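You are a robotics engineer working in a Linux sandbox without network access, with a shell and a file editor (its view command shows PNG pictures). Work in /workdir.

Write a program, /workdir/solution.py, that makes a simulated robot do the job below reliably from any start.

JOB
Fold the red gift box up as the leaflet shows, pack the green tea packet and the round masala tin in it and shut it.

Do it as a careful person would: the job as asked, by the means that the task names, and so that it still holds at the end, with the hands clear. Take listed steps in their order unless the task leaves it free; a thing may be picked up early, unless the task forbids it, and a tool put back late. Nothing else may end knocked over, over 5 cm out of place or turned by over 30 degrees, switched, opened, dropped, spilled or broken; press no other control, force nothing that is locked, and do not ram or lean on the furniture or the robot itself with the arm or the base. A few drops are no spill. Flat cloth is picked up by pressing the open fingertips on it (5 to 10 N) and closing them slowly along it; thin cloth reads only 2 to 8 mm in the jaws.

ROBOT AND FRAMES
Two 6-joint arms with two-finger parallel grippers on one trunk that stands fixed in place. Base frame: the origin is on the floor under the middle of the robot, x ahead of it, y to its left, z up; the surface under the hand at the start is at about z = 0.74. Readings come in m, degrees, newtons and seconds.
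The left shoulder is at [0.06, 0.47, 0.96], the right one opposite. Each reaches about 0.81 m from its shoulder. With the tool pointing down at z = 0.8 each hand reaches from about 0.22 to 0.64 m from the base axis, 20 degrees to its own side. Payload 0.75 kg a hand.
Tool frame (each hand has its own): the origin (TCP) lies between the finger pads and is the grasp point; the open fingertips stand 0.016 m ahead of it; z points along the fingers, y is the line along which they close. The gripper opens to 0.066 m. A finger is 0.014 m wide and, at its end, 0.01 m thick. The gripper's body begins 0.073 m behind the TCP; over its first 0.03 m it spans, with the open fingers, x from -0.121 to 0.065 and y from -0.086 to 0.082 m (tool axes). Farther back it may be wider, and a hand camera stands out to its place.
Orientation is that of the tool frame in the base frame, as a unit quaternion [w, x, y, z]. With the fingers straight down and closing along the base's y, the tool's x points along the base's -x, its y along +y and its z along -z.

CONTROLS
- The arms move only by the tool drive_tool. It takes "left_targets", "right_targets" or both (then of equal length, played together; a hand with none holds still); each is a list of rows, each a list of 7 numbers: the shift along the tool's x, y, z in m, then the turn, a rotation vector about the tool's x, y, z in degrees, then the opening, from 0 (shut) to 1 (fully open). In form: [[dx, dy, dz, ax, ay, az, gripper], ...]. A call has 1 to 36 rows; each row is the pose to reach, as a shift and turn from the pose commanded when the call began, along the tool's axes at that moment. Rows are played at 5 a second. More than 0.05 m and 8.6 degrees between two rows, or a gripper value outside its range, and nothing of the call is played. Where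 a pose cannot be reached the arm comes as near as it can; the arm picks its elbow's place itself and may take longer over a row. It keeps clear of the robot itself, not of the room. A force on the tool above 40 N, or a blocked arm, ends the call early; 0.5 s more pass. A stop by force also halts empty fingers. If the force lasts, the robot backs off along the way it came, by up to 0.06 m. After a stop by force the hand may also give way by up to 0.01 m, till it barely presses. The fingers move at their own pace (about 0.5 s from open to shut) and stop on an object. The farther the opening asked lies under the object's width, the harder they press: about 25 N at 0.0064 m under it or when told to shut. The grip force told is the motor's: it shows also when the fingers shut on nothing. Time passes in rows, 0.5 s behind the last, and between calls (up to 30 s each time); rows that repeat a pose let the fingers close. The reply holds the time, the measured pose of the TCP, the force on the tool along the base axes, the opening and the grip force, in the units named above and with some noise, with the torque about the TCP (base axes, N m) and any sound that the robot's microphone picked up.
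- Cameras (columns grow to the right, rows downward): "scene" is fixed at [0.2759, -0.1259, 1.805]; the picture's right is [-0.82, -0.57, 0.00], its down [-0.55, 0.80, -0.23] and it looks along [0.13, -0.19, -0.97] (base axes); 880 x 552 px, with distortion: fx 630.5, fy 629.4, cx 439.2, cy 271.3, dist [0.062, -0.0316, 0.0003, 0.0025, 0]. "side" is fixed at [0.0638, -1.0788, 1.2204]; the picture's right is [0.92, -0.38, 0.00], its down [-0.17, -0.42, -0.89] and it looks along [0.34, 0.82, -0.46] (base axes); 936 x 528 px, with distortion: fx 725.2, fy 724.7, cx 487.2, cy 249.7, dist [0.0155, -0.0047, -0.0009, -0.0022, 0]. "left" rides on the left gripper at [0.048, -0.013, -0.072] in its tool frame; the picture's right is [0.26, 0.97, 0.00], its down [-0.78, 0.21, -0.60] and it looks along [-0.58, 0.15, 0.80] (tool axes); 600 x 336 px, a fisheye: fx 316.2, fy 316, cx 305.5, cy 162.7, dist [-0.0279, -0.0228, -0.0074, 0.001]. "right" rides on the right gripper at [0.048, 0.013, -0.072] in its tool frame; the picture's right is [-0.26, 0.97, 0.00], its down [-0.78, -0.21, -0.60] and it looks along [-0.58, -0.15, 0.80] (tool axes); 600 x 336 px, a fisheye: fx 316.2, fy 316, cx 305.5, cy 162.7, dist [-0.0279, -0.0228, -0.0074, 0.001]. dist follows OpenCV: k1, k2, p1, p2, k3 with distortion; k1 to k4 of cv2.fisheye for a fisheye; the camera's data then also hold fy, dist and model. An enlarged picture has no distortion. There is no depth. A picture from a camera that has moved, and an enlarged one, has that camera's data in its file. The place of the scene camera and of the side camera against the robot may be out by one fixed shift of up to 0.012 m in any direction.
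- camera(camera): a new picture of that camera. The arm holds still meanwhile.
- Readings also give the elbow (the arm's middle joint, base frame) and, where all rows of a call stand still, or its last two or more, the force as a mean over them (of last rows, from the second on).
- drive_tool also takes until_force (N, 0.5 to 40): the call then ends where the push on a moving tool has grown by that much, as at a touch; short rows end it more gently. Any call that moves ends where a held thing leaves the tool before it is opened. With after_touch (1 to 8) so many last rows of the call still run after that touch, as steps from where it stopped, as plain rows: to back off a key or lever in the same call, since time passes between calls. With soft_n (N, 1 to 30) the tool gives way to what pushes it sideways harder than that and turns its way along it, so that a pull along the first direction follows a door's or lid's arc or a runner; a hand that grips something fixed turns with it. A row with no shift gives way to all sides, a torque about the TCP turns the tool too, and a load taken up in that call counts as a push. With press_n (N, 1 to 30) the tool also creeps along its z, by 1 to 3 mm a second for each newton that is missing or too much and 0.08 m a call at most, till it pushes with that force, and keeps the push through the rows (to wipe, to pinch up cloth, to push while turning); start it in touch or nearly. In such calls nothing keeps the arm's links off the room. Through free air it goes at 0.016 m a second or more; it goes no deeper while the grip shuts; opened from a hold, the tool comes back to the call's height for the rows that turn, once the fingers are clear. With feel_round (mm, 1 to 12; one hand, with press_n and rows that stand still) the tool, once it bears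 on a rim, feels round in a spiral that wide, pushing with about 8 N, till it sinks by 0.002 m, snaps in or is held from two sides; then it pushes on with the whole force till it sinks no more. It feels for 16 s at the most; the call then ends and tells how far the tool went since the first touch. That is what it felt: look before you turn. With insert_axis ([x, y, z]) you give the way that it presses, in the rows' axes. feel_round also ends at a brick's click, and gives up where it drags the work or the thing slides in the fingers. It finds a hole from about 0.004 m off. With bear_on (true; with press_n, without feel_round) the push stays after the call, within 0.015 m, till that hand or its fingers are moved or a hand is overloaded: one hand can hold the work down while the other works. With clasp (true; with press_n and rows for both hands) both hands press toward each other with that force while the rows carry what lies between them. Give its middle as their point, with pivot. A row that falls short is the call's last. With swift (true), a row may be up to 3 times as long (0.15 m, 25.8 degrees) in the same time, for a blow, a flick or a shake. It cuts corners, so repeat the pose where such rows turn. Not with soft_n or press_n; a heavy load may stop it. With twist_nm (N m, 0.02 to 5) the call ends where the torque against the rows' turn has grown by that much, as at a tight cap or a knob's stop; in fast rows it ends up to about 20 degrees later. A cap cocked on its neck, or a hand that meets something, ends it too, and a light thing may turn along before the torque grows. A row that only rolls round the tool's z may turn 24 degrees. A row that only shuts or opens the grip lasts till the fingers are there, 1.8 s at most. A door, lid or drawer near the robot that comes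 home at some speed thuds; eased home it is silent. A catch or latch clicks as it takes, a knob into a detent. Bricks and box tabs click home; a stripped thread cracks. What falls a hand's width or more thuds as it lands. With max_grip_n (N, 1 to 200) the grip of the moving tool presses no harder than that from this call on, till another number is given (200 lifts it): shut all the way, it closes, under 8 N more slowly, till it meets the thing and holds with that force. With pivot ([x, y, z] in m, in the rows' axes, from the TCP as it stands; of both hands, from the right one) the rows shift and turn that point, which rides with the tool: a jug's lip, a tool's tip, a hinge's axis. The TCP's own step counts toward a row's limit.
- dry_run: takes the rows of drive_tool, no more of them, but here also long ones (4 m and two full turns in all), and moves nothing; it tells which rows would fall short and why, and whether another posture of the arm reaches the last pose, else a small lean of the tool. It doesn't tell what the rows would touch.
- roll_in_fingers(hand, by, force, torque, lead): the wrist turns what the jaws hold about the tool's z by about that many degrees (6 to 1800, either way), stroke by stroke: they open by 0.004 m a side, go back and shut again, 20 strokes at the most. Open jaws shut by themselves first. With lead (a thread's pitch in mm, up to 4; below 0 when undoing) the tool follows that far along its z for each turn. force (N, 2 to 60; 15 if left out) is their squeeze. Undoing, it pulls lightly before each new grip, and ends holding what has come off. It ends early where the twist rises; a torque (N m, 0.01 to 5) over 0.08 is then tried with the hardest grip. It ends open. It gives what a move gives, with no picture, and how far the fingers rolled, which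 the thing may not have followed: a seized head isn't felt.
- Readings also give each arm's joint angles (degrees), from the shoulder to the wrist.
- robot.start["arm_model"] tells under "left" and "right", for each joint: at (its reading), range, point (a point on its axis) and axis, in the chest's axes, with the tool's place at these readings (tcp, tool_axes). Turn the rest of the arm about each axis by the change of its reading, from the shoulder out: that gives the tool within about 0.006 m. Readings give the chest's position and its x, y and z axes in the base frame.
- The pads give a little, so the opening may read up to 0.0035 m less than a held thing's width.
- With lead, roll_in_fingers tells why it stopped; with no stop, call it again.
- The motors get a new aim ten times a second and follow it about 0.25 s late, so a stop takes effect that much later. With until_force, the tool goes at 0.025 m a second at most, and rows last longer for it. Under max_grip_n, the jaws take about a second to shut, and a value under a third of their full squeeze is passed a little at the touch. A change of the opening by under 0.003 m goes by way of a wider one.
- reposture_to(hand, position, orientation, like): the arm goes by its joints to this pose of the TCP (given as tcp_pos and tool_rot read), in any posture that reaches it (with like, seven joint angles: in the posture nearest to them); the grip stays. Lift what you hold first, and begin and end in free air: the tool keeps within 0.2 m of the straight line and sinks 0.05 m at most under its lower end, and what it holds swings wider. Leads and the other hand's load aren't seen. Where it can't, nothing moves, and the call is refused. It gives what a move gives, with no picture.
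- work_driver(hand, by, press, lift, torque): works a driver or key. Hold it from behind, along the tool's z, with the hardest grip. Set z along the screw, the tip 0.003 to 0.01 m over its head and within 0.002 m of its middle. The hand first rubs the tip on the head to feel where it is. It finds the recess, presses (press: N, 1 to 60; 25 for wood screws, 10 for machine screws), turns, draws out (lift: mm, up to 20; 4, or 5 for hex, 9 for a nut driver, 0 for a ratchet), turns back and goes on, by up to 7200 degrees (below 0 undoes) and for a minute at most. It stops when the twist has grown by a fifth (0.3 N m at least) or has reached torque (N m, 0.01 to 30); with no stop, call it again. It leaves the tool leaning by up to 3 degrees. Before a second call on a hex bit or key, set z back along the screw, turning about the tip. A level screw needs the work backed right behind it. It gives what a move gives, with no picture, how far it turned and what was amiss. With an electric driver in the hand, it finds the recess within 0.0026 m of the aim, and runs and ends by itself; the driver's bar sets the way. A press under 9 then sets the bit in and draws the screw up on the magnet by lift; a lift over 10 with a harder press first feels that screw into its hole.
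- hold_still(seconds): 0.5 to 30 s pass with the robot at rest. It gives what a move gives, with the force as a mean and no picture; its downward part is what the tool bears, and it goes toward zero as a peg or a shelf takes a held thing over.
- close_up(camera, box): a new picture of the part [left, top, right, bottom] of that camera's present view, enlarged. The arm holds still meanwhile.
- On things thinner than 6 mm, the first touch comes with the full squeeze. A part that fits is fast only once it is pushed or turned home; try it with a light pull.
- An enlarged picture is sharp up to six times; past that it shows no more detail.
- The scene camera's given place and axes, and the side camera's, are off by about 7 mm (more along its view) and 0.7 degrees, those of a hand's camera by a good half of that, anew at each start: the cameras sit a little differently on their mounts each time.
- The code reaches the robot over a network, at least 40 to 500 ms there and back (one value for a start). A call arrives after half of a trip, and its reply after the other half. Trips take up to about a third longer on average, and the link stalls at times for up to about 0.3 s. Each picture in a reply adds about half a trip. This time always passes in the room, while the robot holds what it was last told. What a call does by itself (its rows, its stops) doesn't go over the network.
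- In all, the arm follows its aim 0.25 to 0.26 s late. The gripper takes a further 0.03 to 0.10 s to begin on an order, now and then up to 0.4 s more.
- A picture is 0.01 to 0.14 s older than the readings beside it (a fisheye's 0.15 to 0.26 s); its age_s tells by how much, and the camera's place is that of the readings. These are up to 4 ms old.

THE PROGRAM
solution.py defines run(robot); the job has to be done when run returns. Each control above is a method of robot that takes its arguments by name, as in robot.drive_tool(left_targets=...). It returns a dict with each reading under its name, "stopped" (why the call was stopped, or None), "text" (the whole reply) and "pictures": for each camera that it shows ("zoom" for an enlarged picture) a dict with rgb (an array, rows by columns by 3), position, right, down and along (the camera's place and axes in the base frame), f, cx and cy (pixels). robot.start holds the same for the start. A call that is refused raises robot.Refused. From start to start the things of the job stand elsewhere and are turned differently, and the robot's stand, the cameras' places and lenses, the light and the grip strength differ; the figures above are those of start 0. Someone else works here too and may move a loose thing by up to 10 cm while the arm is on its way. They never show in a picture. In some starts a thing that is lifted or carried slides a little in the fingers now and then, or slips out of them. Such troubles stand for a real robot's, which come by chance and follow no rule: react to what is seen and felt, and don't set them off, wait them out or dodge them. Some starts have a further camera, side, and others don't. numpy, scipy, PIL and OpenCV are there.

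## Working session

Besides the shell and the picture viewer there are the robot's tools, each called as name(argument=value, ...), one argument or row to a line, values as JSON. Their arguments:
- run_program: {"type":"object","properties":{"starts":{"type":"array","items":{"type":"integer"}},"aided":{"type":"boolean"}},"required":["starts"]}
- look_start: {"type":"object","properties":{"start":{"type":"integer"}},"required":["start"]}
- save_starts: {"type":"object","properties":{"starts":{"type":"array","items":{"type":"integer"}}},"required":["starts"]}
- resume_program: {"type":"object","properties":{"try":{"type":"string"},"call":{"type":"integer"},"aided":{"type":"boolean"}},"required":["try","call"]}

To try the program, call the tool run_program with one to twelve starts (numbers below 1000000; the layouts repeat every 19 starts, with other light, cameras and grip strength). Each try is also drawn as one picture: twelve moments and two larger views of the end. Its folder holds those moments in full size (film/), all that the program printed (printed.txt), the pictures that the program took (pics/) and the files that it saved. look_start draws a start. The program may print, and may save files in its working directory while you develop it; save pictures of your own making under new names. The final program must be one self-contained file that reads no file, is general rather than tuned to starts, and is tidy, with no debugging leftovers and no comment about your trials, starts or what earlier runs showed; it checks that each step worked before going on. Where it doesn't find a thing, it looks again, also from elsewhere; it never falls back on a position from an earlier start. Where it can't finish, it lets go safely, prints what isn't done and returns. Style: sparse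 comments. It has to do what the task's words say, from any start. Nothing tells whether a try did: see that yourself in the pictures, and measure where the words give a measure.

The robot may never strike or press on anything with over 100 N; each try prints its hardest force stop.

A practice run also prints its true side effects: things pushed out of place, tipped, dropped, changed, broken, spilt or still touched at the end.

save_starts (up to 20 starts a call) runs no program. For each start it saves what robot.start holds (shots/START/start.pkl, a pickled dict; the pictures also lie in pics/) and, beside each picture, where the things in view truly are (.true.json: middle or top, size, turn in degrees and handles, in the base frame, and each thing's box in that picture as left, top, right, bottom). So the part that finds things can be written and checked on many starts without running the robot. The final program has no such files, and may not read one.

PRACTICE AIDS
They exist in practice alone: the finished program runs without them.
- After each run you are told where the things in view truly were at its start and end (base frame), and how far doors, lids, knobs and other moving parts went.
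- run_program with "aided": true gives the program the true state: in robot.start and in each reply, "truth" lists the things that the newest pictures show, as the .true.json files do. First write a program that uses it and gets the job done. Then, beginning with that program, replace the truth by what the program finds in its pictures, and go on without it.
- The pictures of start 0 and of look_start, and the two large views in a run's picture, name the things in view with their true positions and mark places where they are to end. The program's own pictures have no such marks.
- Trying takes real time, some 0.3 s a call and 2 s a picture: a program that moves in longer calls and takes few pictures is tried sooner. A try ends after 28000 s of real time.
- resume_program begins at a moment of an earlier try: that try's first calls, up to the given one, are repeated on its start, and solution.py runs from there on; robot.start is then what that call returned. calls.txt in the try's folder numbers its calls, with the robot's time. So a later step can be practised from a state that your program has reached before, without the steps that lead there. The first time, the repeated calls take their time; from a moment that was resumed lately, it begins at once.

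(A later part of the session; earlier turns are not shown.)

```bash
cd /workdir && cat src/a_motion.py src/b_shapes.py
```

```text
import heapq
import re

import cv2
import numpy as np
from scipy.optimize import least_squares
from scipy.spatial import ConvexHull, cKDTree
from scipy.spatial.transform import Rotation as Rot

X, Y, Z = np.eye(3)
DOWN = np.diag([-1.0, 1.0, -1.0])
HANDS = ("left", "right")
JOINTS = [0, 1, 3, 4, 5, 6]
BOARD_Z = 0.746
TIP = 0.016
OPEN = 0.066
CROOK = np.arctan2(0.0596, 0.3)
STIFF = np.array([50.0, 280.0, 240.0, 30.0, 40.0, 12.0])
PLAY = np.radians([0.3, 0.23, 0.3, 0.19, 0.15, 0.28])
LOADED_PLAY = np.radians([0, 0.055, 0.03, 0, 0, 0])
SAG = np.radians([0, 0.13, 0.13, 0.67, 0.33, 0])


class Trouble(Exception):
    pass


def unit(v):
    v = np.asarray(v, float)
    return v / np.linalg.norm(v)


def spin(axis, angle):
    x, y, z = axis
    K = np.array([[0, -z, y], [z, 0, -x], [-y, x, 0]])
    return np.eye(3) + np.sin(angle) * K + (1 - np.cos(angle)) * K @ K


def rot(axis, degrees):
    return spin(unit(axis), np.radians(degrees))


def exp(v):
    n = np.linalg.norm(v)
    return spin(np.asarray(v) / n, n) if n > 1e-12 else np.eye(3)


def log(R):
    v = np.array([R[2, 1] - R[1, 2], R[0, 2] - R[2, 0], R[1, 0] - R[0, 1]]) / 2
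    s, c = np.linalg.norm(v), (np.trace(R) - 1) / 2
    if c < -0.9:
        return Rot.from_matrix(R).as_rotvec()
    return v * (np.arctan2(s, c) / s) if s > 1e-12 else v


def frame(z, y):
    z = unit(z)
    y = unit(np.asarray(y, float) - z * (np.asarray(y, float) @ z))
    return np.c_[np.cross(y, z), y, z]


def about(axis, angle):
    c, s = np.cos(angle), np.sin(angle)
    i, j = (axis + 1) % 3, (axis + 2) % 3
    R = np.zeros(np.shape(angle) + (3, 3))
    R[..., axis, axis], R[..., i, i], R[..., j, j], R[..., j, i], R[..., i, j] = 1, c, c, s, -s
    return R


def wrap(angle):
    return (angle + np.pi) % (2 * np.pi) - np.pi


class Arm:
    """Kinematics of one arm. Poses are those of the point between the fingertips."""

    def __init__(self, start, hand):
        m = start["arm_model"][hand]
        self.hand = hand
        P = np.array(m["point"])[JOINTS] @ np.array(start["chest axes"]) + start["chest position"]
        self.shoulder = P[1]
        self.upper, self.fore = np.linalg.norm(P[2] - P[1]), np.linalg.norm(P[4] - P[2])
        self.reach = np.linalg.norm(np.array(m["tcp"]) - m["point"][5]) + TIP
        self.sign = np.where([1, 0, 0, 1, 0, 1], np.sign(m["axis"][0][2]), 1)
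        self.limits = np.radians(m["range"])[JOINTS] + np.radians([1.0, -1.0])
        self.offset = np.zeros(6)
        self.bias = np.zeros(6)
        self.read(start)
        self.sync()
        self.grip = self.width

    def links(self, q):
        """The tool's place and turn, and each joint's place and axis, for any number of postures."""
        R, p, P, A = np.eye(3), self.shoulder + 0 * q[..., :3], [], []
        bones = (0 * Z, self.upper * (np.sin(CROOK) * X + np.cos(CROOK) * Z), self.fore * Z, 0 * Z, 0 * Z, self.reach * Z)
        for i, (axis, bone) in enumerate(zip((2, 1, 1, 2, 1, 2), bones)):
            R = R @ about(axis, q[..., i])
            P.append(p)
            A.append(R[..., axis])
            p = p + R @ bone
        return p, R, np.stack(P, -2), np.stack(A, -2)

    def fk(self, q):
        return self.links(q)[:2]

    def ik(self, p, R, flip=False):
        """Joint angles for any number of poses, and how far each lies inside the arm's range (radians)."""
        w = p - self.reach * R[..., 2] - self.shoulder
        r, a, b = np.hypot(w[..., 0], w[..., 1]), self.upper, self.fore
        c = (r * r + w[..., 2] ** 2 - a * a - b * b) / (2 * a * b)
        bend = np.arccos(np.clip(c, -1, 1))
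        yaw = np.arctan2(w[..., 1], w[..., 0])
        lift = np.arctan2(r, w[..., 2]) - np.arctan2(b * np.sin(bend), a + b * np.cos(bend))
        M = about(1, -lift - bend) @ about(2, -yaw) @ R
        s = np.where(flip, -1, 1)
        q = np.stack([yaw, lift - CROOK, bend + CROOK, np.arctan2(s * M[..., 1, 2], s * M[..., 0, 2]),
                      s * np.arccos(np.clip(M[..., 2, 2], -1, 1)), np.arctan2(s * M[..., 2, 1], -s * M[..., 2, 0])], -1)
        room = np.minimum(q - self.offset - self.limits[:, 0], self.limits[:, 1] - q + self.offset).min(-1)
        return q, np.minimum(room, (0.97 - c) * 2)

    def nearest(self, p, R, q):
        both, room = self.ik(np.array([p, p]), np.array([R, R]), np.array([False, True]))
        k = np.abs(both - q).sum(1).argmin()
        return both[k], room[k]

    def read(self, reply):
        h = self.hand
        w, x, y, z = reply[h + "_tool_rot"]
        R = Rot.from_quat([x, y, z, w]).as_matrix()
        self.told = (np.array(reply[h + "_tcp_pos"]) + TIP * R[:, 2], R)
        q = np.radians(reply[h + "_joint angles"])[JOINTS] * self.sign
        fine = self.nearest(*self.told, q)[0]
        self.q = fine if np.abs(fine - q).max() < 0.02 else q
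        self.width = reply[h + "_grip_width"]
        self.force, self.torque = np.array(reply[h + "_ft_force"]), np.array(reply[h + "_wrist_torque"])

    def sync(self, cmd=None):
        self.cmd = cmd or self.told
        self.aim = self.q + self.offset
        self.way = np.zeros(6)
        self.push = np.zeros(3)

    def pose(self):
        return self.fk(self.q + self.offset)

    def goal(self):
        return self.fk(self.aim)

    def plan(self, points, step, turn):
        """Joint rows along straight lines through (place, orientation, opening, push) points."""
        (p0, R0), g0, f0, q, rows = self.goal(), self.grip, self.push, self.aim, []
        for point in points:
            p, R, g, f = (*point, None, None, None)[:4]
            f = f0 if f is None else np.asarray(f, float)
            p = p0 if p is None else np.asarray(p, float)
            R = R0 if R is None else R
            g = g0 if g is None else g
            r = log(R0.T @ R)
            n = int(np.ceil(max(np.linalg.norm(p - p0) / step, np.degrees(np.linalg.norm(r)) / turn, 1) - 1e-3))
            for t in np.arange(1, n + 1) / n:
                last, (q, room) = q, self.nearest(p0 + (p - p0) * t, R0 @ exp(r * t), q)
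                if room < -0.01 or np.abs(q - last).max() > 1:
                    raise Trouble("the %s hand can't reach %s" % (self.hand, np.round(p0 + (p - p0) * t, 3)))
                rows.append((q, g0 + (g - g0) * t, f0 + (f - f0) * t))
            p0, R0, g0, f0 = p, R, g, f
        return rows

    def lead(self, q):
        """The command that brings the joints to q against their friction."""
        self.way = np.clip(self.way + (q - self.aim) / np.radians(0.04), -1, 1)
        self.aim = q
        p, R, P, axes = self.links(q)
        give = np.cross(axes, p - P) @ self.push / STIFF
        masses = (((P[1] + P[2]) / 2, 2), (P[2] + 0.55 * (P[4] - P[2]), 4), (P[4] + R @ [-0.012, 0, 0.075], 6))
        load = sum(-9.81 * np.cross(axes, c - P)[:, 2] * (np.arange(6) < n) for c, n in masses)
        return self.fk(q - self.offset + self.bias + (PLAY + LOADED_PLAY * np.abs(load)) * self.way - SAG * load + give)


class Body:
    def __init__(self, robot):
        self.robot = robot
        self.arm = {h: Arm(robot.start, h) for h in HANDS}
        self.reply, self.clicks = robot.start, 0

    def move(self, step=0.035, turn=6.5, limit=None, **points):
        return self.play({h: self.arm[h].plan(p, step, turn) for h, p in points.items()}, limit)

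    def commands(self, rows):
        """The poses to command for joint rows of one hand or both, in steps that the robot takes."""
        last = {h: (*self.arm[h].cmd, self.arm[h].grip) for h in rows}
        for i in range(max(map(len, rows.values()))):
            new, n = {}, 1
            for h in rows:
                arm = self.arm[h]
                q, grip, arm.push = rows[h][min(i, len(rows[h]) - 1)]
                # The jaws make a change of under 3 mm by way of a wider opening.
                if abs(grip - arm.grip) > 0.0031:
                    arm.grip = grip if grip > 0.0031 else 0.0
                p, R = arm.lead(q)
                turn = log(last[h][1].T @ R)
                new[h] = p, turn
                n = max(n, np.linalg.norm(p - last[h][0]) / 0.045, np.degrees(np.linalg.norm(turn)) / 8.2)
            n = int(np.ceil(n))
            for t in np.arange(1, n + 1) / n:
                row = {h: (last[h][0] + (p - last[h][0]) * t, last[h][1] @ exp(turn * t), self.arm[h].grip) for h, (p, turn) in new.items()}
                yield row
            last = row

    def send(self, todo, limit):
        """Plays as many commands as fit in one call, and tells how many."""
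        args, base = {h + "_targets": [] for h in todo[0]}, {h: self.arm[h].cmd for h in todo[0]}
        for n, row in enumerate(todo[:36], 1):
            for h, (p, R, grip) in row.items():
                p0, R0 = base[h]
                self.arm[h].cmd = p, R
                shift = R0.T @ (p - TIP * R[:, 2] - p0 + TIP * R0[:, 2])
                args[h + "_targets"].append([*map(float, shift), *map(float, np.degrees(log(R0.T @ R))), float(np.clip(grip / OPEN, 0, 1))])
            if max(np.linalg.norm(targets[-1][3:6]) for targets in args.values()) > 100:
                break
        self.take(self.robot.drive_tool(**args, **({"max_grip_n": limit} if limit else {})))
        return n

    def play(self, rows, limit=None):
        todo = list(self.commands(rows))
        while todo:
            others = {h: (*arm.cmd, arm.grip) for h, arm in self.arm.items() if h not in rows}
            n, stop = self.send(todo, limit), self.reply["stopped"]
            short = [h for h in rows if h + " hand out of reach" in self.reply["text"]]
            if stop:
                for arm in self.arm.values():
                    arm.cmd = arm.told
                if others:
                    self.send([others], None)
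            if stop and "left the tool" in stop:
                n = int(re.search(r"row (\d+)", stop).group(1))
                todo = todo[min(n, len(todo) - 1):]
                continue
            if stop or short:
                for h in rows:
                    self.arm[h].sync()
                raise Trouble("a hand was stopped" if stop else "a hand fell short of its aim")
            todo = todo[n:]

    def repose(self, hand, q):
        arm = self.arm[hand]
        p, R = arm.fk(q - arm.offset)
        x, y, z, w = Rot.from_matrix(R).as_quat()
        like = np.insert(np.degrees((q - arm.offset) * arm.sign), 2, 0)
        self.take(self.robot.reposture_to(hand=hand, position=(p - TIP * R[:, 2]).tolist(), orientation=[w, x, y, z], like=like.tolist()))
        arm.sync((p, R))
        arm.aim = q

    def take(self, reply):
        self.reply = reply
        self.clicks += bool(re.search(r"heard:.*click", reply["text"]))
        for arm in self.arm.values():
            arm.read(reply)

    def settle(self, *hands, tol=0.0008, tries=3):
        """Work the last millimetres off; only for hands that are in free air."""
        for _ in range(tries):
            rows = {}
            for h in hands:
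                arm = self.arm[h]
                (p, R), (a, A) = arm.pose(), arm.goal()
                if np.linalg.norm(p - a) < tol and np.linalg.norm(log(R @ A.T)) < tol / 0.15:
                    continue
                e = arm.aim - arm.q - arm.offset
                big = np.abs(e) > np.radians(0.03)
                onward = big & (e * arm.way > 0) & (np.abs(arm.way) > 0.9)
                arm.bias = np.clip(arm.bias + np.where(onward, e, 0), -0.03, 0.03)
                arm.way = np.where(big, np.sign(e), arm.way)
                rows[h] = [(arm.aim, arm.grip, arm.push)]
            if not rows:
                break
            self.play(rows)


def V(*values):
    return np.array(values, float)


def sind(degrees):
    return np.sin(np.radians(degrees))


def cosd(degrees):
    return np.cos(np.radians(degrees))


def aimed(z, x):
    z = unit(z)
    return frame(z, np.cross(z, x))


def both_halves(half):
    return half + [(-x, y) for x, y in reversed(half) if x]


def blank():
    """Panels of the blank in mm, x to the right and y toward the lid: parent, a point of the crease, way out, outline."""
    ear = [(83.3, 58), (132, 58), (135.2, 62), (135.2, 96), (111, 110.5), (83.3, 112)]
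    wing = [(77.7, 116), (86, 117), (95, 121.5), (102, 127), (116.7, 143.5), (127.5, 162), (127.5, 200.5), (77.7, 219.5)]
    panels = {
        "base": (None, (0, 0), (0, 0), both_halves([(86, -56), (86, 56)])),
        "front": ("base", (0, -56), (0, -1), both_halves([(0, -103.5), (5, -105), (8.7, -108.5), (10, -113.5), (83.3, -113.5), (83.3, -56)])),
        "back": ("base", (0, 56), (0, 1), both_halves([(83.3, 56), (83.3, 114)])),
        "lid": ("back", (0, 114), (0, 1), both_halves([(77.7, 114), (77.7, 223)])),
        "tuck": ("lid", (0, 223), (0, 1), both_halves([(73.5, 223), (73.5, 255), (72, 263), (67.5, 270), (60, 274.3), (52, 275.5)])),
    }
    for s in (1, -1):
        for name, parent, at, outline in (
            ("front ear", "front", 83.3, [(x, -y) for x, y in ear]),
            ("back ear", "back", 83.3, ear),
            ("wing", "lid", 77.7, wing),
            ("outer", "base", 86, [(86, -56), (143.9, -56), (143.9, 56), (86, 56)]),
            ("rim", ("outer", s), 143.9, [(143.9, -53.5), (148.7, -53.5), (148.7, 53.5), (143.9, 53.5)]),
            ("inner", ("rim", s), 148.7, [(148.7, -53.3), (205.3, -50.5), (205.3, 50.5), (148.7, 53.3)]),
        ):
            panels[name, s] = (parent, (s * at, 0), (s, 0), [(s * x, y) for x, y in outline])
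    return panels


PANELS = blank()


def unfold(angles):
    """For each panel the turn and shift that take it from the flat blank to its place."""
    placed = {}
    for name, (parent, at, out, _) in PANELS.items():
        R, t = placed.get(parent, (np.eye(3), np.zeros(3)))
        S = rot(np.cross(V(*out, 0), Z), angles[name]) if angles.get(name) else np.eye(3)
        placed[name] = R @ S, t + R @ (V(*at, 1) - S @ V(*at, 1))
    return placed


def lineage(name):
    return [name] + lineage(PANELS[name][0]) if name else []


def rim_points(outline, gap):
    """Points along an outline, each with its outward normal."""
    outline = np.array(outline, float)
    sense, rows = np.sign(cv2.contourArea(outline.astype(np.float32), True)), []
    for a, b in zip(outline, np.roll(outline, -1, 0)):
        n = round(np.linalg.norm(b - a) / gap)
        rows += [(*(a + (b - a) * (k + 0.5) / n), *(sense * unit([b[1] - a[1], a[0] - b[0]]))) for k in range(n)]
    return np.array(rows)


def strew(outline, gap):
    outline = np.array(outline, np.float32)
    low, high = outline.min(0), outline.max(0)
    grid = [(x, y) for x in np.arange(low[0], high[0], gap) for y in np.arange(low[1], high[1], gap)]
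    inside = [g for g in grid if cv2.pointPolygonTest(outline, g, True) > gap / 2]
    return np.insert(np.array([*outline, *rim_points(outline, gap)[:, :2], *inside]), 2, 1, 1)


def label_map():
    labels = np.full((820, 860), -1, np.int16)
    for k, panel in enumerate(PANELS.values()):
        cv2.fillPoly(labels, [np.round((np.array(panel[3]) + (215, 125)) * 2).astype(np.int32)], k)
    return labels


NAMES = list(PANELS)
DOTS = [strew(panel[3], 22) for panel in PANELS.values()]
EDGES = np.vstack([np.insert(rim_points(panel[3], 5), 4, k, 1) for k, panel in enumerate(PANELS.values())])
LABELS = label_map()
THINGS = {"round masala tin": [(28 * cosd(a), 28 * sind(a)) for a in range(0, 360, 15)],
          "green tea packet": both_halves([(42.5, -26), (42.5, 26)])}
TIN, TEA = THINGS


def dots(angles):
    return np.vstack([points @ R.T + t for points, (R, t) in zip(DOTS, unfold(angles).values())])


def place(at):
    """Origin and turn for any number of (x, y, yaw) on the board."""
    at = np.asarray(at, float)
    return np.insert(at[..., :2], 2, BOARD_Z, -1), about(2, np.radians(at[..., 2]))


def to_world(at, mm):
    origin, B = place(at)
    return origin[..., None, :] + np.atleast_2d(mm) @ np.swapaxes(B, -1, -2) / 1000


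def to_local(at, points):
    origin, B = place(at)
    return (points - origin[..., None, :]) @ B * 1000


def gripper(opening, load=False):
    """The gripper as blocks in mm (low corner, high corner), from the point between the fingertips."""
    h = opening / 2
    return V([(-7, h, -32), (7, h + 10, 0)], [(-7, -h - 10, -32), (7, -h, 0)],
             [(-19, h, -89), (15, h + 23, -32)], [(-19, -h - 23, -89), (15, -h, -32)],
             [(-22, -86, -119), (22, 86, -89)], [(22, -25, -110), (65, 25, -80)],
             [(-121, -25, -135), (-22, 25, -89)], [(-45, -40, -240), (40, 40, -119)],
             *[[(-60, -h, -25), (60, h, 15)]] * load)


def gap_to(blocks, points):
    points = points[..., None, :]
    d = np.maximum(blocks[:, 0] - points, points - blocks[:, 1])
    return (np.linalg.norm(np.maximum(d, 0), axis=-1) + np.minimum(d.max(-1), 0)).min(-1)


def corners(blocks):
    return np.array([[b[i, 0], b[j, 1], b[k, 2]] for b in blocks for i in (0, 1) for j in (0, 1) for k in (0, 1)])
```

```bash
cd /workdir && cat src/d_paths.py src/e_room.py
```

```text
# Waypoints are (place in mm, orientation, opening in mm, push in N) in the box's frame. s = 1 is its right side.

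def raised(point, mm):
    return (point[0] + mm * Z, *point[1:3], 0)


def backed(point, mm):
    return (point[0] - mm * point[1][:, 2], *point[1:3], 0)


def opened(point, *openings):
    return [(*point[:2], g, point[3]) for g in openings]


def pushed(point, *pushes):
    return [(*point[:3], n) for n in pushes]


class Flap:
    """A flat flap to raise: one fingertip pins the card behind its crease, the other hooks its edge, and the tool leans."""

    def __init__(self, hinge, out, length, tool_x, lean=46):
        self.hinge, self.out, self.length, self.lean = V(*hinge, 2), out, length, lean
        self.axis, self.R = np.cross(out, Z), aimed(-Z, tool_x)

    def pose(self, inset, lean, width, push=0, up=0, grip=None):
        S = rot(self.axis, lean)
        return (self.hinge - self.out * (inset + 10) + S @ self.out * (width / 2 + 10) + up * Z, S @ self.R, width if grip is None else grip, push)

    def path(self):
        return [self.pose(5, 0, 66, up=45), self.pose(5, 0, 66), self.pose(5, self.lean + 5, 48)]


END = {"front": -1, "back": 1}


def ear_flaps(wall, s):
    return [Flap((s * 83.3, END[wall] * 79), s * X, 52, sign * END[wall] * Y) for sign in (-1, 1)]


def inner_flap(s):
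    return Flap((s * 148.7, 0), s * X, 56.6, Y, 42)


def on_ear(wall, s, angle, ear, opening=0, push=0, skew=30, sign=1):
    t = V(0, END[wall] * cosd(angle), sind(angle))
    e = cosd(ear) * s * X + sind(ear) * END[wall] * np.cross(X, t)
    return (V(s * 83.3, END[wall] * 56, 1) + 33 * t + 29 * e, aimed(-cosd(skew) * e - sind(skew) * t, -sign * t), opening, push)


def ear_grip(wall, s, ear, skew=30, sign=1):
    """Pinches a lifted ear of a wall that lies flat."""
    held = on_ear(wall, s, 0, 56, 0, 0, skew, sign)
    R, across = held[1], V(-s * sind(56), 0, cosd(56))
    p = V(s * (83.3 + 40 * cosd(ear)), END[wall] * (89 + skew / 5), 1 + 40 * sind(ear)) + 10 * R[:, 2]
    entry = (p + 5 * across, R, 28, 0)
    shut = [(p + off * across, R, g, 0) for off, g in ((2, 20), (1, 12), (1, 0), (2, 0), (3, 0))]
    return {"enter": [backed(entry, 42), entry],
            "hold": shut + pushed(held, 2, 2) + opened(held, 6, 6, 0, 0, 0),
            "leave": opened(held, 0, 14, 28) + [entry, backed(entry, 42)]}


def end_wall_path(wall, s, angle, ear):
    """By its ear the wall is bent well past upright, since it springs back."""
    turns = V(0, 15, 30, 60, 80, 95, 115, 134, 142, 146)
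    ears = V(56, 52, 45, 25, 5, -5, -12, -20, -26, -28)
    entry, free = on_ear(wall, s, angle, ear, 30), on_ear(wall, s, 86, 0)
    grip = ear_grip(wall, s, ear) if angle < 20 else {"enter": [backed(entry, 42), entry], "hold": opened(entry, 20, 10, 0, 0, 0)}
    return {"enter": grip["enter"],
            "shut": grip["hold"],
            "bend": [on_ear(wall, s, a, e, 0, 1 if a < 140 else 4) for a, e in zip(turns, ears) if a > angle + 5],
            "ease": [on_ear(wall, s, a, e) for a, e in ((134, -20), (115, -12), (95, -5))] + [free],
            "leave": opened(free, 20, 36, 36) + [backed(opened(free, 36)[0], 50)]}


def back_ear_path(s):
    t, z = V(0, cosd(84), sind(84)), -V(s * sind(54) * cosd(15), -sind(54) * sind(15), cosd(54))
    R = aimed(z, -Z)
    tips = V((-7, -10, 0), (-7, 10, 0), (7, -10, 0), (7, 10, 0)) @ R.T

    def behind(ear, height, r=42):
        e, n = cosd(ear) * s * X + sind(ear) * np.cross(X, t), sind(ear) * s * X - cosd(ear) * np.cross(X, t)
        return (V(s * 83.3, 56, 1) + r * e + height * t + n * (1 - (tips @ n).min()), R, 0, 0)

    sweep = ((0, 17, 40), (20, 17, 40), (38, 18, 40), (55, 18, 40), (72, 19, 40), (90, 19, 40), (115, 18, 41), (137, 16, 43), (144, 15, 44))
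    return {"enter": [backed(behind(-18, 20), 45), behind(-18, 16)],
            "bend": [behind(*w) for w in sweep],
            "ease": [behind(*w) for w in ((120, 14), (100, 12), (85, 11), (60, 11))],
            "leave": [backed(behind(60, 11), 70)]}


def front_ear_path(s, start=-4):
    def pinch(ear, wall=85, opening=0):
        t = V(0, -cosd(wall), sind(wall))
        e = cosd(ear) * s * X + sind(ear) * np.cross(t, X)
        return (V(s * 83.3, -56, 1) + 38 * e + 30 * t, aimed(-t, e), opening, 0)

    entry = pinch(start, 86, 30)
    return {"enter": [backed(entry, 42), entry],
            "shut": opened(entry, 15, 0, 0, 0),
            "bend": [pinch(a) for a in np.linspace(start, 152, 11)[1:]],
            "ease": [pinch(130), pinch(110), pinch(95, 86), pinch(88, 88), pinch(88, 88)],
            "leave": opened(pinch(88, 88), 8, 16, 24, 24) + [backed(pinch(88, 88, 24), 42)]}


def by_side(s, x, z, lean=0, opening=0, push=0, y=-12):
    w = V(-s * sind(lean), 0, -cosd(lean))
    return (V(s * x, y, z), aimed(w, Y), opening, push * w)


def raise_side_path(s, outer, bend):
    """Shut fingers push the side's free edge up, then break the crease of its rim."""
    def at_edge(outer, bend):
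        a = outer + bend
        x, z = V(86, 1) + sum(r * V(cosd(b), sind(b)) for r, b in ((57.9, outer), (4.8, outer + 0.28 * bend), (1, a - 90), (56.6 - 12 * (a > 90), a)))
        return by_side(s, x + 10, max(z - 12 * (a <= 90), 3))

    def corner(x, z, lean=35):
        return by_side(s, x + 10 * cosd(lean), z - 10 * sind(lean), lean)

    x = abs(at_edge(outer, bend)[0][0])
    crease = ((132, 20), (128, 25), (121, 35), (111, 43), (99, 48), (87, 50), (86, 58), (85, 66), (82, 71), (79, 69))
    return {"enter": [by_side(s, x + 10, 45), by_side(s, x + 10, 11)],
            "raise": [by_side(s, x + 8, 3), by_side(s, x, 3), by_side(s, x - 3, 3)]
            + [at_edge(*w) for w in ((5, 30), (10, 34), (20, 38), (32, 40), (48, 42), (62, 42), (75, 42))],
            "ease": [at_edge(60, 38), at_edge(40, 34), corner(175, 70, 15), corner(165, 30), corner(150, 18)],
            "crease": [corner(*w) for w in crease] + [by_side(s, 86.5, 62.5, 35, push=6), by_side(s, 84.5, 61.5, 20, push=10)] + [by_side(s, 83, 60, push=14)] * 2,
            "leave": [by_side(s, 85, 66), by_side(s, 100, 90, 10), by_side(s, 115, 97, 10, 30), by_side(s, 141, 85, 28, 66)]}


def roll_side_path(s):
    """One finger rolls the inner wall over while the other backs the outer wall; then both squeeze."""
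    def inner(x, z, lean, opening=66):
        return by_side(s, x + opening / 2 * cosd(lean), z - opening / 2 * sind(lean), lean, opening)

    def between(x, z, lean, outer=88.5):
        return inner(x, z, lean, (outer - x) / cosd(lean))

    over = ((62, 66, 28, 102), (58, 65, 28, 93), (52, 63, 28), (48, 50, 14), (50, 35, 0), (53, 22, 0, 88), (58, 14, 0, 88), (64, 11, 0, 87), (68, 11, 0, 87))
    return {"enter": [inner(112, 100, 28)],
            "roll": [inner(110, 80, 28), inner(102, 68, 28), inner(82, 69, 28), inner(62, 67, 28)] + [between(*w) for w in over],
            "squeeze": [by_side(s, 83.6 - max(g - 7, 0) / 2, 11, 0, g) for g in (14, 10, 6, 0, 0, 0, 0, 0)],
            "leave": opened(by_side(s, 83.6, 12), 12, 24, 24) + [by_side(s, 83.6, 82, 0, 24)]}


def press_side_path(s):
    top = by_side(s, 83.6, 60, y=-5)
    return {"enter": [raised(top, 24), raised(top, 6)],
            "press": pushed(top, 0, 0, 6, 6, 12, 12, 18, 18, 24, 24, 24),
            "leave": [*pushed(top, 12, 0), raised(top, 30)]}


def pin_path(s):
    """Open fingertips press the flat side wall on the board."""
    z = V(-s * sind(40), 0, -cosd(40))
    point = (V(s * 115, 0, 6.5), aimed(z, -Z), 66, 0)
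    return {"enter": [raised(backed(point, 40), 20), raised(point, 8)],
            "hold": pushed(point, 0, 0, 7, 14, 14),
            "leave": [point, raised(point, 15), raised(backed(point, 50), 30)]}


def clamp_path(s, tilt=50):
    """The fingers pinch the front wall from the side and press it on the board."""
    point = (V(s * 27, -57, 41), aimed(V(-s * sind(tilt), 0, -cosd(tilt)), -Z), 30, 0)
    return {"enter": [raised(point, 45), point],
            "hold": opened(point, 15, 0, 0, 0, 0) + [(*point[:2], 0, n) for n in (5, 10, 10)],
            "leave": opened(point, 0, 15, 30, 30) + [raised(point, 45)]}


def lifted_ears(angles):
    return [(wall, s) for wall in END for s in (1, -1) if angles.get(wall, 0) < 20 < angles.get((wall + " ear", s), 0)]


def has_handle(angles):
    return angles.get("front", 0) > 50 or bool(lifted_ears(angles))


def handle_paths(angles, back):
    """Holds to slide the box by: its front wall, a lifted ear, or else the flat card, with the tool leaning back."""
    if angles.get("front", 0) > 50:
        S = rot(X, 90 - angles["front"])
        points = [(V(s * 28, -56, 1) + S @ V(0, 0, 37), S @ aimed(V(-s * sind(tilt), 0, -cosd(tilt)), sign * X), 30, 0)
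                  for tilt in (0, 28) for s in (1, -1) for sign in (1, -1)]
        return [{"enter": [raised(p, 50), p], "hold": opened(p, 15, 0, 0, 0, 0), "leave": opened(p, 0, 15, 30, 30) + [raised(p, 50)]} for p in points]
    if has_handle(angles):
        return [ear_grip(wall, s, angles[wall + " ear", s], skew, sign) for wall, s in lifted_ears(angles) for skew in (0, 30, -20) for sign in (1, -1)]
    back = unit(back * (1, 1, 0))
    points = [(V(x, y, 2 + 7 * sind(lean)), aimed(-back * sind(lean) - Z * cosd(lean), back), 0, 0)
              for lean in (20, 38) for x, y in ((0, 20), (115, 0), (-115, 0), (0, 170), (175, 0), (-175, 0))]
    return [{"enter": [raised(p, 45), raised(p, 7)], "hold": pushed(p, 0, 6, 12, 12), "leave": [*pushed(p, 5, 0), raised(p, 40)]} for p in points]


def lid_offset(angles, height):
    """How far the open lid lies behind the back crease at this height."""
    back = angles["back"]
    return 58 * cosd(back) + (height - 58) * cosd(back + angles.get("lid", 0))


def wing_path(s, offset=0):
    z = V(-s * sind(60), 0, -cosd(60))

    def sweep(wing, brace=None):
        y = 56 + offset
        c = V(s * (81.2 + 38 * cosd(wing)), y - 38 * sind(wing), 112) + V(s * sind(wing), cosd(wing), 0) * (1 + 5 * abs(cosd(wing)))
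        opening = 50 if brace is None else y + brace - c[1] - 5
        return (c + (5 + opening / 2) * Y, aimed(z, -Z), opening, 0)

    return {"enter": [backed(sweep(-20), 40), sweep(-20)],
            "bend": [sweep(w) for w in range(0, 111, 11)] + [sweep(122, 10), sweep(135, 4), sweep(146, 1), sweep(158, 1), sweep(158, 1)],
            "ease": [sweep(135, 4), sweep(110), sweep(90), sweep(75)],
            "leave": [backed(sweep(75), 50)]}


def upright(angle):
    return V(0, cosd(angle), sind(angle))


def tuck_crease(back, lid):
    return V(0, 56, 1) + 58 * upright(back) + 109 * upright(back + lid)


def tuck_path(sign, back=90, lid=0, start=0):
    def pinch(tuck, opening=0, push=0):
        t = upright(back + lid + tuck)
        return (tuck_crease(back, lid) + 30 * t, aimed(-t, sign * X), opening, -push * upright(back + lid))

    rest = pinch(48, 26)
    return {"enter": [backed(pinch(start, 30), 45), pinch(start, 30)],
            "shut": opened(pinch(start), 15, 0, 0, 0) + [pinch(start, 0, 4)],
            "bend": [pinch(a, 0, 4) for a in np.linspace(start, 88, 10)[1:]],
            "ease": [pinch(a, 0, 2) for a in (78, 68, 58, 48)],
            "leave": opened(rest, 8, 20, 26) + [backed(rest, 45)]}


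def shut_path(sign, back=90, lid=0, tuck=47):
    """One finger lies on the lid and the other keeps the tuck bent, till the tuck is inside the front wall."""
    def fold(tuck, r, gap):
        a = back + lid
        c, m = tuck_crease(back, lid), upright(a + 90)
        finger = c + r * upright(a + tuck) + upright(a + tuck - 90)
        opening = (finger - c) @ m + 1 + gap
        return (finger - m * opening / 2, aimed(-upright(a), sign * X), opening, 0)

    def carry(turn, lean, opening, r):
        a = max(90 + turn, back + lid)
        c = tuck_crease(back, a - back) - r * upright(a) + upright(a - 90)
        return (c + upright(a - lean + 90) * opening / 2, aimed(-upright(a - lean), sign * X), opening, 0)

    down = ((0, 0, 31, 10), (10, 7, 31, 14), (20, 14, 31, 18), (26, 15, 27.5, 21), (32, 16, 24, 24), (38, 17, 24, 25), (48, 19, 24, 26), (58, 21, 24, 27), (70, 23, 24, 28))
    flat = ((72, 38, 28, 27), (74, 56, 42, 26), (76, 76, 62, 25), (83, 83, 62, 25), (90, 90, 62, 25))
    end = carry(*flat[-1])
    return {"enter": [backed(fold(tuck, 40, 12), 35), backed(fold(tuck, 40, 12), 5)],
            "fold": [fold(a, r, gap) for a, r, gap in ((60, 37, 12), (75, 34, 12), (90, 32, 12), (100, 31, 10)) if a > tuck],
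            "carry": [carry(*w) for w in down],
            "press": [carry(*w) for w in flat] + pushed(end, 5, 5),
            "leave": [end, raised(end, 60)]}


def pick_path(name, turn, lean):
    """In the thing's frame. The tool's x points along turn and its body leans the other way."""
    ahead = V(cosd(turn), sind(turn), 0)
    point = (ahead * (-16 if name == TEA else 0) + (3 + 7 * sind(lean)) * Z, aimed(ahead * sind(lean) - Z * cosd(lean), ahead), 66, 0)
    return {"enter": [raised(point, 60), raised(point, 20), point], "leave": [raised(point, 20), raised(point, 80)]}


def rake_path(extent, length, lean):
    """In a frame whose x points away from the arm: the fingers go down beyond a thing and draw it nearer."""
    R = aimed(X * sind(lean) - Z * cosd(lean), X)
    start, end, free = ((V(extent + x, 0, 4 + 7 * sind(lean)), R, 24, 0) for x in (28, 12 - length, 26 - length))
    return {"enter": [raised(start, 50), start], "pull": [end], "leave": [free, raised(free, 50)]}


LEAN = {TIN: 20, TEA: 12}


def berth(name, s):
    """Where a thing is set down in the box when the tin goes to side s: its middle and yaw."""
    return V(-23 * s, 4, 90) if name == TEA else V(14 * s, 16, 0)


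def pack_path(name, middle):
    lean, opening = LEAN[name], 59 if name == TEA else 63
    point = (V(middle[0], middle[1] - 16 * (name == TEA), 6 + 7 * sind(lean)), aimed(Y * sind(lean) - Z * cosd(lean), Y), opening, 0)
    return {"enter": [raised(point, 85), raised(point, 20), point], "leave": [raised(point, 20), raised(point, 85)]}


def nudge_path(s, x, y):
    """Shut fingers push the tin from x to side s of the box."""
    R = aimed(Y * sind(LEAN[TIN]) - Z * cosd(LEAN[TIN]), Y)
    start, end, free = ((V(s * (u - 38), y, 10), R, 0, 0) for u in (s * x - 9, 42, 34))
    return {"enter": [raised(start, 75), start], "push": [end, end], "leave": [free, raised(free, 75)]}


def key_poses(path):
    """A thinned list of a path's waypoints that still bounds it."""
    legs = list(path.values()) if isinstance(path, dict) else [path]
    keys = legs[0][:1]
    for point, last in ((point, point is leg[-1]) for leg in legs for point in leg):
        apart, turned = (6, 2) if last else (28, 9)
        if all(np.linalg.norm(point[0] - k[0]) > apart or np.trace(point[1] @ k[1].T) < 1 + 2 * cosd(turned) for k in keys):
            keys.append(point)
    return keys


class NoRoom(Trouble):
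    pass


class Room:
    """What stands round the robot: the board, the leaflet behind it, the loose things, and the robot's own trunk."""

    def __init__(self, arms):
        self.arms, self.board, self.things = arms, None, {}

    def thing_points(self, without=None):
        points = [to_world(at, np.insert(np.vstack([rim_points(THINGS[name], 25)[:, :2], THINGS[name][::3]] if name == TEA else THINGS[name][::3]), 2, 17, 1))
                  for name, at in self.things.items() if name != without]
        return np.vstack([V(9, 9, 9), *points])

    def off_board(self, points):
        """By how many mm the farthest of the points lies beyond the board's edge."""
        return (np.abs(to_local(self.board, points.reshape(-1, 3))[:, :2]) - (420, 210)).max(-1).reshape(points.shape[:-1]).max(-1)

    def open_air(self, points):
        """Distance in mm from the trunk, the shoulders and the leaflet."""
        x, y, z = np.moveaxis(points * 1000, -1, 0)
        gap = np.minimum(np.max([x - 172, np.abs(y) - 655, np.abs(z - 813) - 33], 0), np.maximum(np.hypot(x - 60, np.abs(y) - 470) - 105, np.abs(z - 950) - 130))
        if self.board is not None:
            across = to_local(self.board, points.reshape(-1, 3))[:, 1].reshape(x.shape)
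            gap = np.minimum(gap, 222 + 0.5 * (z - 746) - across)
        return np.minimum(gap, 600 - y).min(-1)

    def clearance(self, arm, q, blocks, points):
        """For postures q: the least gap in mm from hand and forearm to the room and to points, and the hand's corners."""
        p, R, joints, _ = arm.links(q)
        hand = p[..., None, :] + corners(blocks) @ np.swapaxes(R, -1, -2) / 1000
        gap = np.minimum(self.open_air(hand), gap_to(blocks, (points - p[..., None, :]) @ R * 1000).min(-1))
        wrist = joints[..., 4, :] - arm.shoulder
        return np.minimum(np.minimum(gap, forearm_gap(joints, points)), 1000 * np.hypot(wrist[..., 0], wrist[..., 1]) - 175), hand

    def margin(self, hand, path, stations, tall=None, points=None, continuous=False):
        """For each station and each bend of the wrist, how many degrees the path keeps from the arm's limits."""
        arm, keys = self.arms[hand], key_poses(path)
        P, R = to_world(stations, np.array([k[0] for k in keys])), place(stations)[1][..., None, :, :] @ np.array([k[1] for k in keys])
        blocks, low, result = gripper(max(k[2] for k in keys)), [k[0][2] < 7 for k in keys], []
        for flip in (False, True):
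            q, room = arm.ik(P, R, flip)
            room = np.degrees(np.minimum(room, np.abs(q[..., 4]) - 0.15).min(-1))
            room[np.ptp(q, axis=-2).max(-1) > 4.4] = -9
            if continuous:
                room[(np.abs(np.diff(q, axis=-3)).max((-1, -2, -3)) > 1)] = -9
            ok = room > 0
            if ok.any():
                gap, outline = self.clearance(arm, q[ok], blocks, self.thing_points() if points is None else points)
                if tall is not None:
                    gap = np.minimum(gap, forearm_gap(arm.links(q[ok])[2], to_world(stations[ok], tall)[:, None]))
                if any(low) and points is None:
                    gap[:, 0] = np.minimum(gap[:, 0], 4 - self.off_board(outline[:, low, :16].reshape(len(gap), -1, 3)))
                room[ok] = np.minimum(room[ok], (gap.min(-1) - 8) / 1.5)
            result.append(room)
        return np.stack(result, -1)

    def standing(self, stations, angles, overhang):
        """By how many mm the box at these stations keeps clear; its base may jut out over the board's edge by overhang."""
        points = dots(angles)
        outer = points[ConvexHull(points + 0.01 * np.sin(np.arange(points.size)).reshape(-1, 3)).vertices]
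        gap = np.minimum(self.open_air(to_world(stations, outer)), overhang - self.off_board(to_world(stations, V((86, 56, 0), (-86, 56, 0), (86, -56, 0), (-86, -56, 0)))))
        ok = gap > 0
        near = cKDTree(points[points[:, 2] < 30, :2]).query(to_local(stations[ok], self.thing_points())[..., :2], distance_upper_bound=60)[0]
        gap[ok] = np.minimum(gap[ok], near.min(-1) - 20)
        return gap

    def route(self, hand, goal, blocks, points):
        """Postures that lead from the arm's aim to goal, clear of points. The wrist flips only between two of them."""
        arm = self.arms[hand]
        ends = [arm.aim, goal]
        nodes = list(ends)
        for q in ends:
            p, R = arm.fk(q)
            outward = unit((arm.shoulder - p) * (1, 1, 0)) + 0.6 * X
            for shift in (0.05 * Z, 0.12 * Z, 0.22 * Z, -0.1 * R[:, 2], 0.06 * Z + 0.12 * outward, 0.18 * Z + 0.12 * outward):
                nodes += [n for n, room in [arm.ik(p + shift, R, q[4] < 0)] if room > 0.02]
        for x, y, z, tilt in ((0.3, 0.42, 1.0, 0), (0.34, 0.33, 1.1, 40), (0.36, 0.45, 1.05, 40), (0.36, 0.15, 1.12, 45)):
            p = V(x, y * np.sign(arm.shoulder[1]), z)
            R = rot(np.cross(p - arm.shoulder, Z), tilt) @ DOWN
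            nodes += [n for n, room in (arm.ik(p, R, flip) for flip in (False, True)) if room > 0.02]

        def gaps(q):
            gap, outline = self.clearance(arm, q, blocks, points)
            return np.minimum(gap, (outline[..., 2].min(-1) - BOARD_Z) * 1000)

        allowed, tips = gaps(np.array(ends)) - 3, arm.fk(np.array(ends))[0]

        def lack(a, b):
            q = np.linspace(a, b, int(length(a, b) / 0.06) + 3)
            if a[4] * b[4] < 0:
                return np.max(45 - gaps(q))
            away = np.linalg.norm(arm.fk(q)[0][:, None] - tips, axis=-1)
            return np.max(np.minimum((allowed + 250 * away).min(1), 22) - gaps(q))

        def length(a, b):
            return np.abs((a - b) * (2, 2, 2, 1, 1, 1)).max()

        queue, reached = [(0, 0, True, [0])], set()
        while queue:
            cost, worst, checked, trail = heapq.heappop(queue)
            if trail[-1] in reached:
                continue
            if not checked:
                short = max(lack(nodes[trail[-2]], nodes[trail[-1]]), 0)
                heapq.heappush(queue, (cost + 0.7 * short, max(worst, short), True, trail))
            elif trail[-1] == 1:
                if worst > 20:
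                    break
                return [nodes[i] for i in trail]
            else:
                reached.add(trail[-1])
                for i in set(range(len(nodes))) - reached:
                    heapq.heappush(queue, (cost + 0.1 + length(nodes[trail[-1]], nodes[i]), worst, False, trail + [i]))
        raise Trouble("the %s hand has no free way" % hand)


def forearm_gap(joints, points):
    a, d = joints[..., 2:3, :], joints[..., 4:5, :] - joints[..., 2:3, :]
    t = np.clip(((points - a) * d).sum(-1) / (d * d).sum(-1), 0, 1)
    return 1000 * np.linalg.norm(points - a - t[..., None] * d, axis=-1).min(-1) - 30


def turn_between(a, b):
    return (b - a + 180) % 360 - 180


def distance(a, b):
    """Between places of the box, in mm, with a degree counted as 2.5 mm."""
    return np.hypot(1000 * np.linalg.norm((a - b)[..., :2], axis=-1), 2.5 * turn_between(a[..., 2], b[..., 2]))


STATIONS = np.stack(np.meshgrid(np.arange(0.24, 0.6, 0.015), np.arange(-0.5, 0.25, 0.02), np.arange(-180, 180, 7.5)), -1).reshape(-1, 3)


def tall_points(angles):
    points = dots(angles)
    return points[points[:, 2] > 150][::2] if points[:, 2].max() > 160 else None


def team_margin(room, team, stations, angles):
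    """A team is a list of (hand, paths); each hand must be able to follow one of its paths."""
    worst, tall = np.full(len(stations), 99.0), tall_points(angles)
    for hand, paths in team:
        ok = worst > 0
        if ok.any():
            worst[ok] = np.minimum(worst[ok], np.max([room.margin(hand, path, stations[ok], tall).max(-1) for path in paths], 0))
    return worst


def find_slide(room, start, goal, angles):
    """A hand, its hold, the bend of its wrist and a row of stations that take the box to goal; or None."""
    t = np.linspace(0, 1, 17)[:, None]
    turn = turn_between(start[2], goal[2])
    along, across = place(room.board)[1].T[:2]
    bends = ((0, 0), (0, -0.02), (0, -0.04), (0, 0.04), (0.07, 0), (-0.07, 0), (0.07, -0.05), (0.07, 0.04), (0, -0.08))
    ways = np.array([start + np.r_[goal[:2] - start[:2], total] * t + np.minimum(2 * np.sin(np.pi * t), 1) * (a * along + b * across)
                     for total in (turn, turn - 360 * np.sign(turn)) if abs(total) < 250 for a, b in bends])
    clear = room.standing(ways.reshape(-1, 3), angles, 25).reshape(ways.shape[:-1])
    ways, found = ways[(clear > min(clear[0, 0] - 3, 0)).all(-1)], []
    for hand in HANDS if len(ways) else ():
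        for k, path in enumerate(handle_paths(angles, to_local(ways[0, 8], room.arms[hand].shoulder)[0])):
            margins = room.margin(hand, path["hold"][-1:], ways, tall_points(angles), continuous=True).min(1)
            if margins.max() > 1.5:
                margins = np.minimum(margins, room.margin(hand, path["enter"][:1], ways[:, [0, -1]]).min(1) + 1.5)
            for way, flip in np.argwhere(margins > 1.5):
                merit = min(margins[way, flip], 12) - 0.3 * k - 2 * flip - 20 * (hand == "left") - 0.03 * distance(ways[way, 1:], ways[way, :-1]).sum()
                found.append((merit, hand, path, flip, ways[way]))
    return max(found, key=lambda f: f[0])[1:] if found else None


def open_stations(room, at, angles, overhang):
    """Without a handle the box can be slid but not turned."""
    stations = STATIONS if has_handle(angles) else STATIONS[STATIONS[:, 2] == 0] + at * Z
    return stations[room.standing(stations, angles, overhang) > 0]


def good_stations(room, at, angles, teams, near):
    """Stations that suit one of the teams, the best first, as (cost, station, team). Staying put is cheapest."""
    stations = np.vstack([at, open_stations(room, at, angles, -3)])
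    cost = 70 + 0.15 * distance(stations, at) + (0 if near is None else 0.8 * distance(stations, V(*near)))
    cost[0] -= 70 if room.standing(at[None], angles, 12)[0] > -15 else -200
    found = []
    for chunk in np.array_split(np.argsort(cost), len(cost) // 400 + 1):
        if len(found) > 30 and cost[chunk[0]] > min(f[0] for f in found):
            break
        margins = np.array([team_margin(room, team, stations[chunk], angles) for team in teams])
        found += [(cost[i] + 14 * max(9 - m.max(), 0), stations[i], m.argmax()) for i, m in zip(chunk, margins.T) if m.max() > 1.5]
    spread = []
    for entry in sorted(found, key=lambda f: f[0]):
        if len(spread) < 14 and all(distance(entry[1], other[1]) > 18 + 3 * len(spread) for other in spread):
            spread.append(entry)
    return spread


def plan_station(room, at, angles, teams, near=None):
    """A team's index and the next slide toward a good station for it; no slide if the box may stay."""
    goals = good_stations(room, at, angles, teams, near)
    if not goals:
        raise NoRoom("there is no place on the board where the hands reach the box")

    def direct(goals):
        for _, station, team in goals:
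            slide = None if distance(station, at) < 1 else find_slide(room, at, station, angles)
            if slide or distance(station, at) < 1:
                return team, slide
        return None

    def by_a_stop():
        stops = open_stations(room, at, angles, 5)
        legs = np.c_[distance(stops, at), distance(stops, goals[0][1])]
        for stop in stops[np.argsort(legs.sum(1) + 0.3 * legs.max(1))[:2000:50]]:
            slide = find_slide(room, at, stop, angles)
            if slide and any(find_slide(room, stop, goal[1], angles) for goal in goals[:2]):
                return goals[0][2], slide
        return None

    best = sum(goal[0] < goals[0][0] + 90 for goal in goals)
    plan = direct(goals[:best]) or by_a_stop() or direct(goals[best:])
    if not plan:
        raise NoRoom("the box can't be slid to a place where the hands reach it")
    return plan
```

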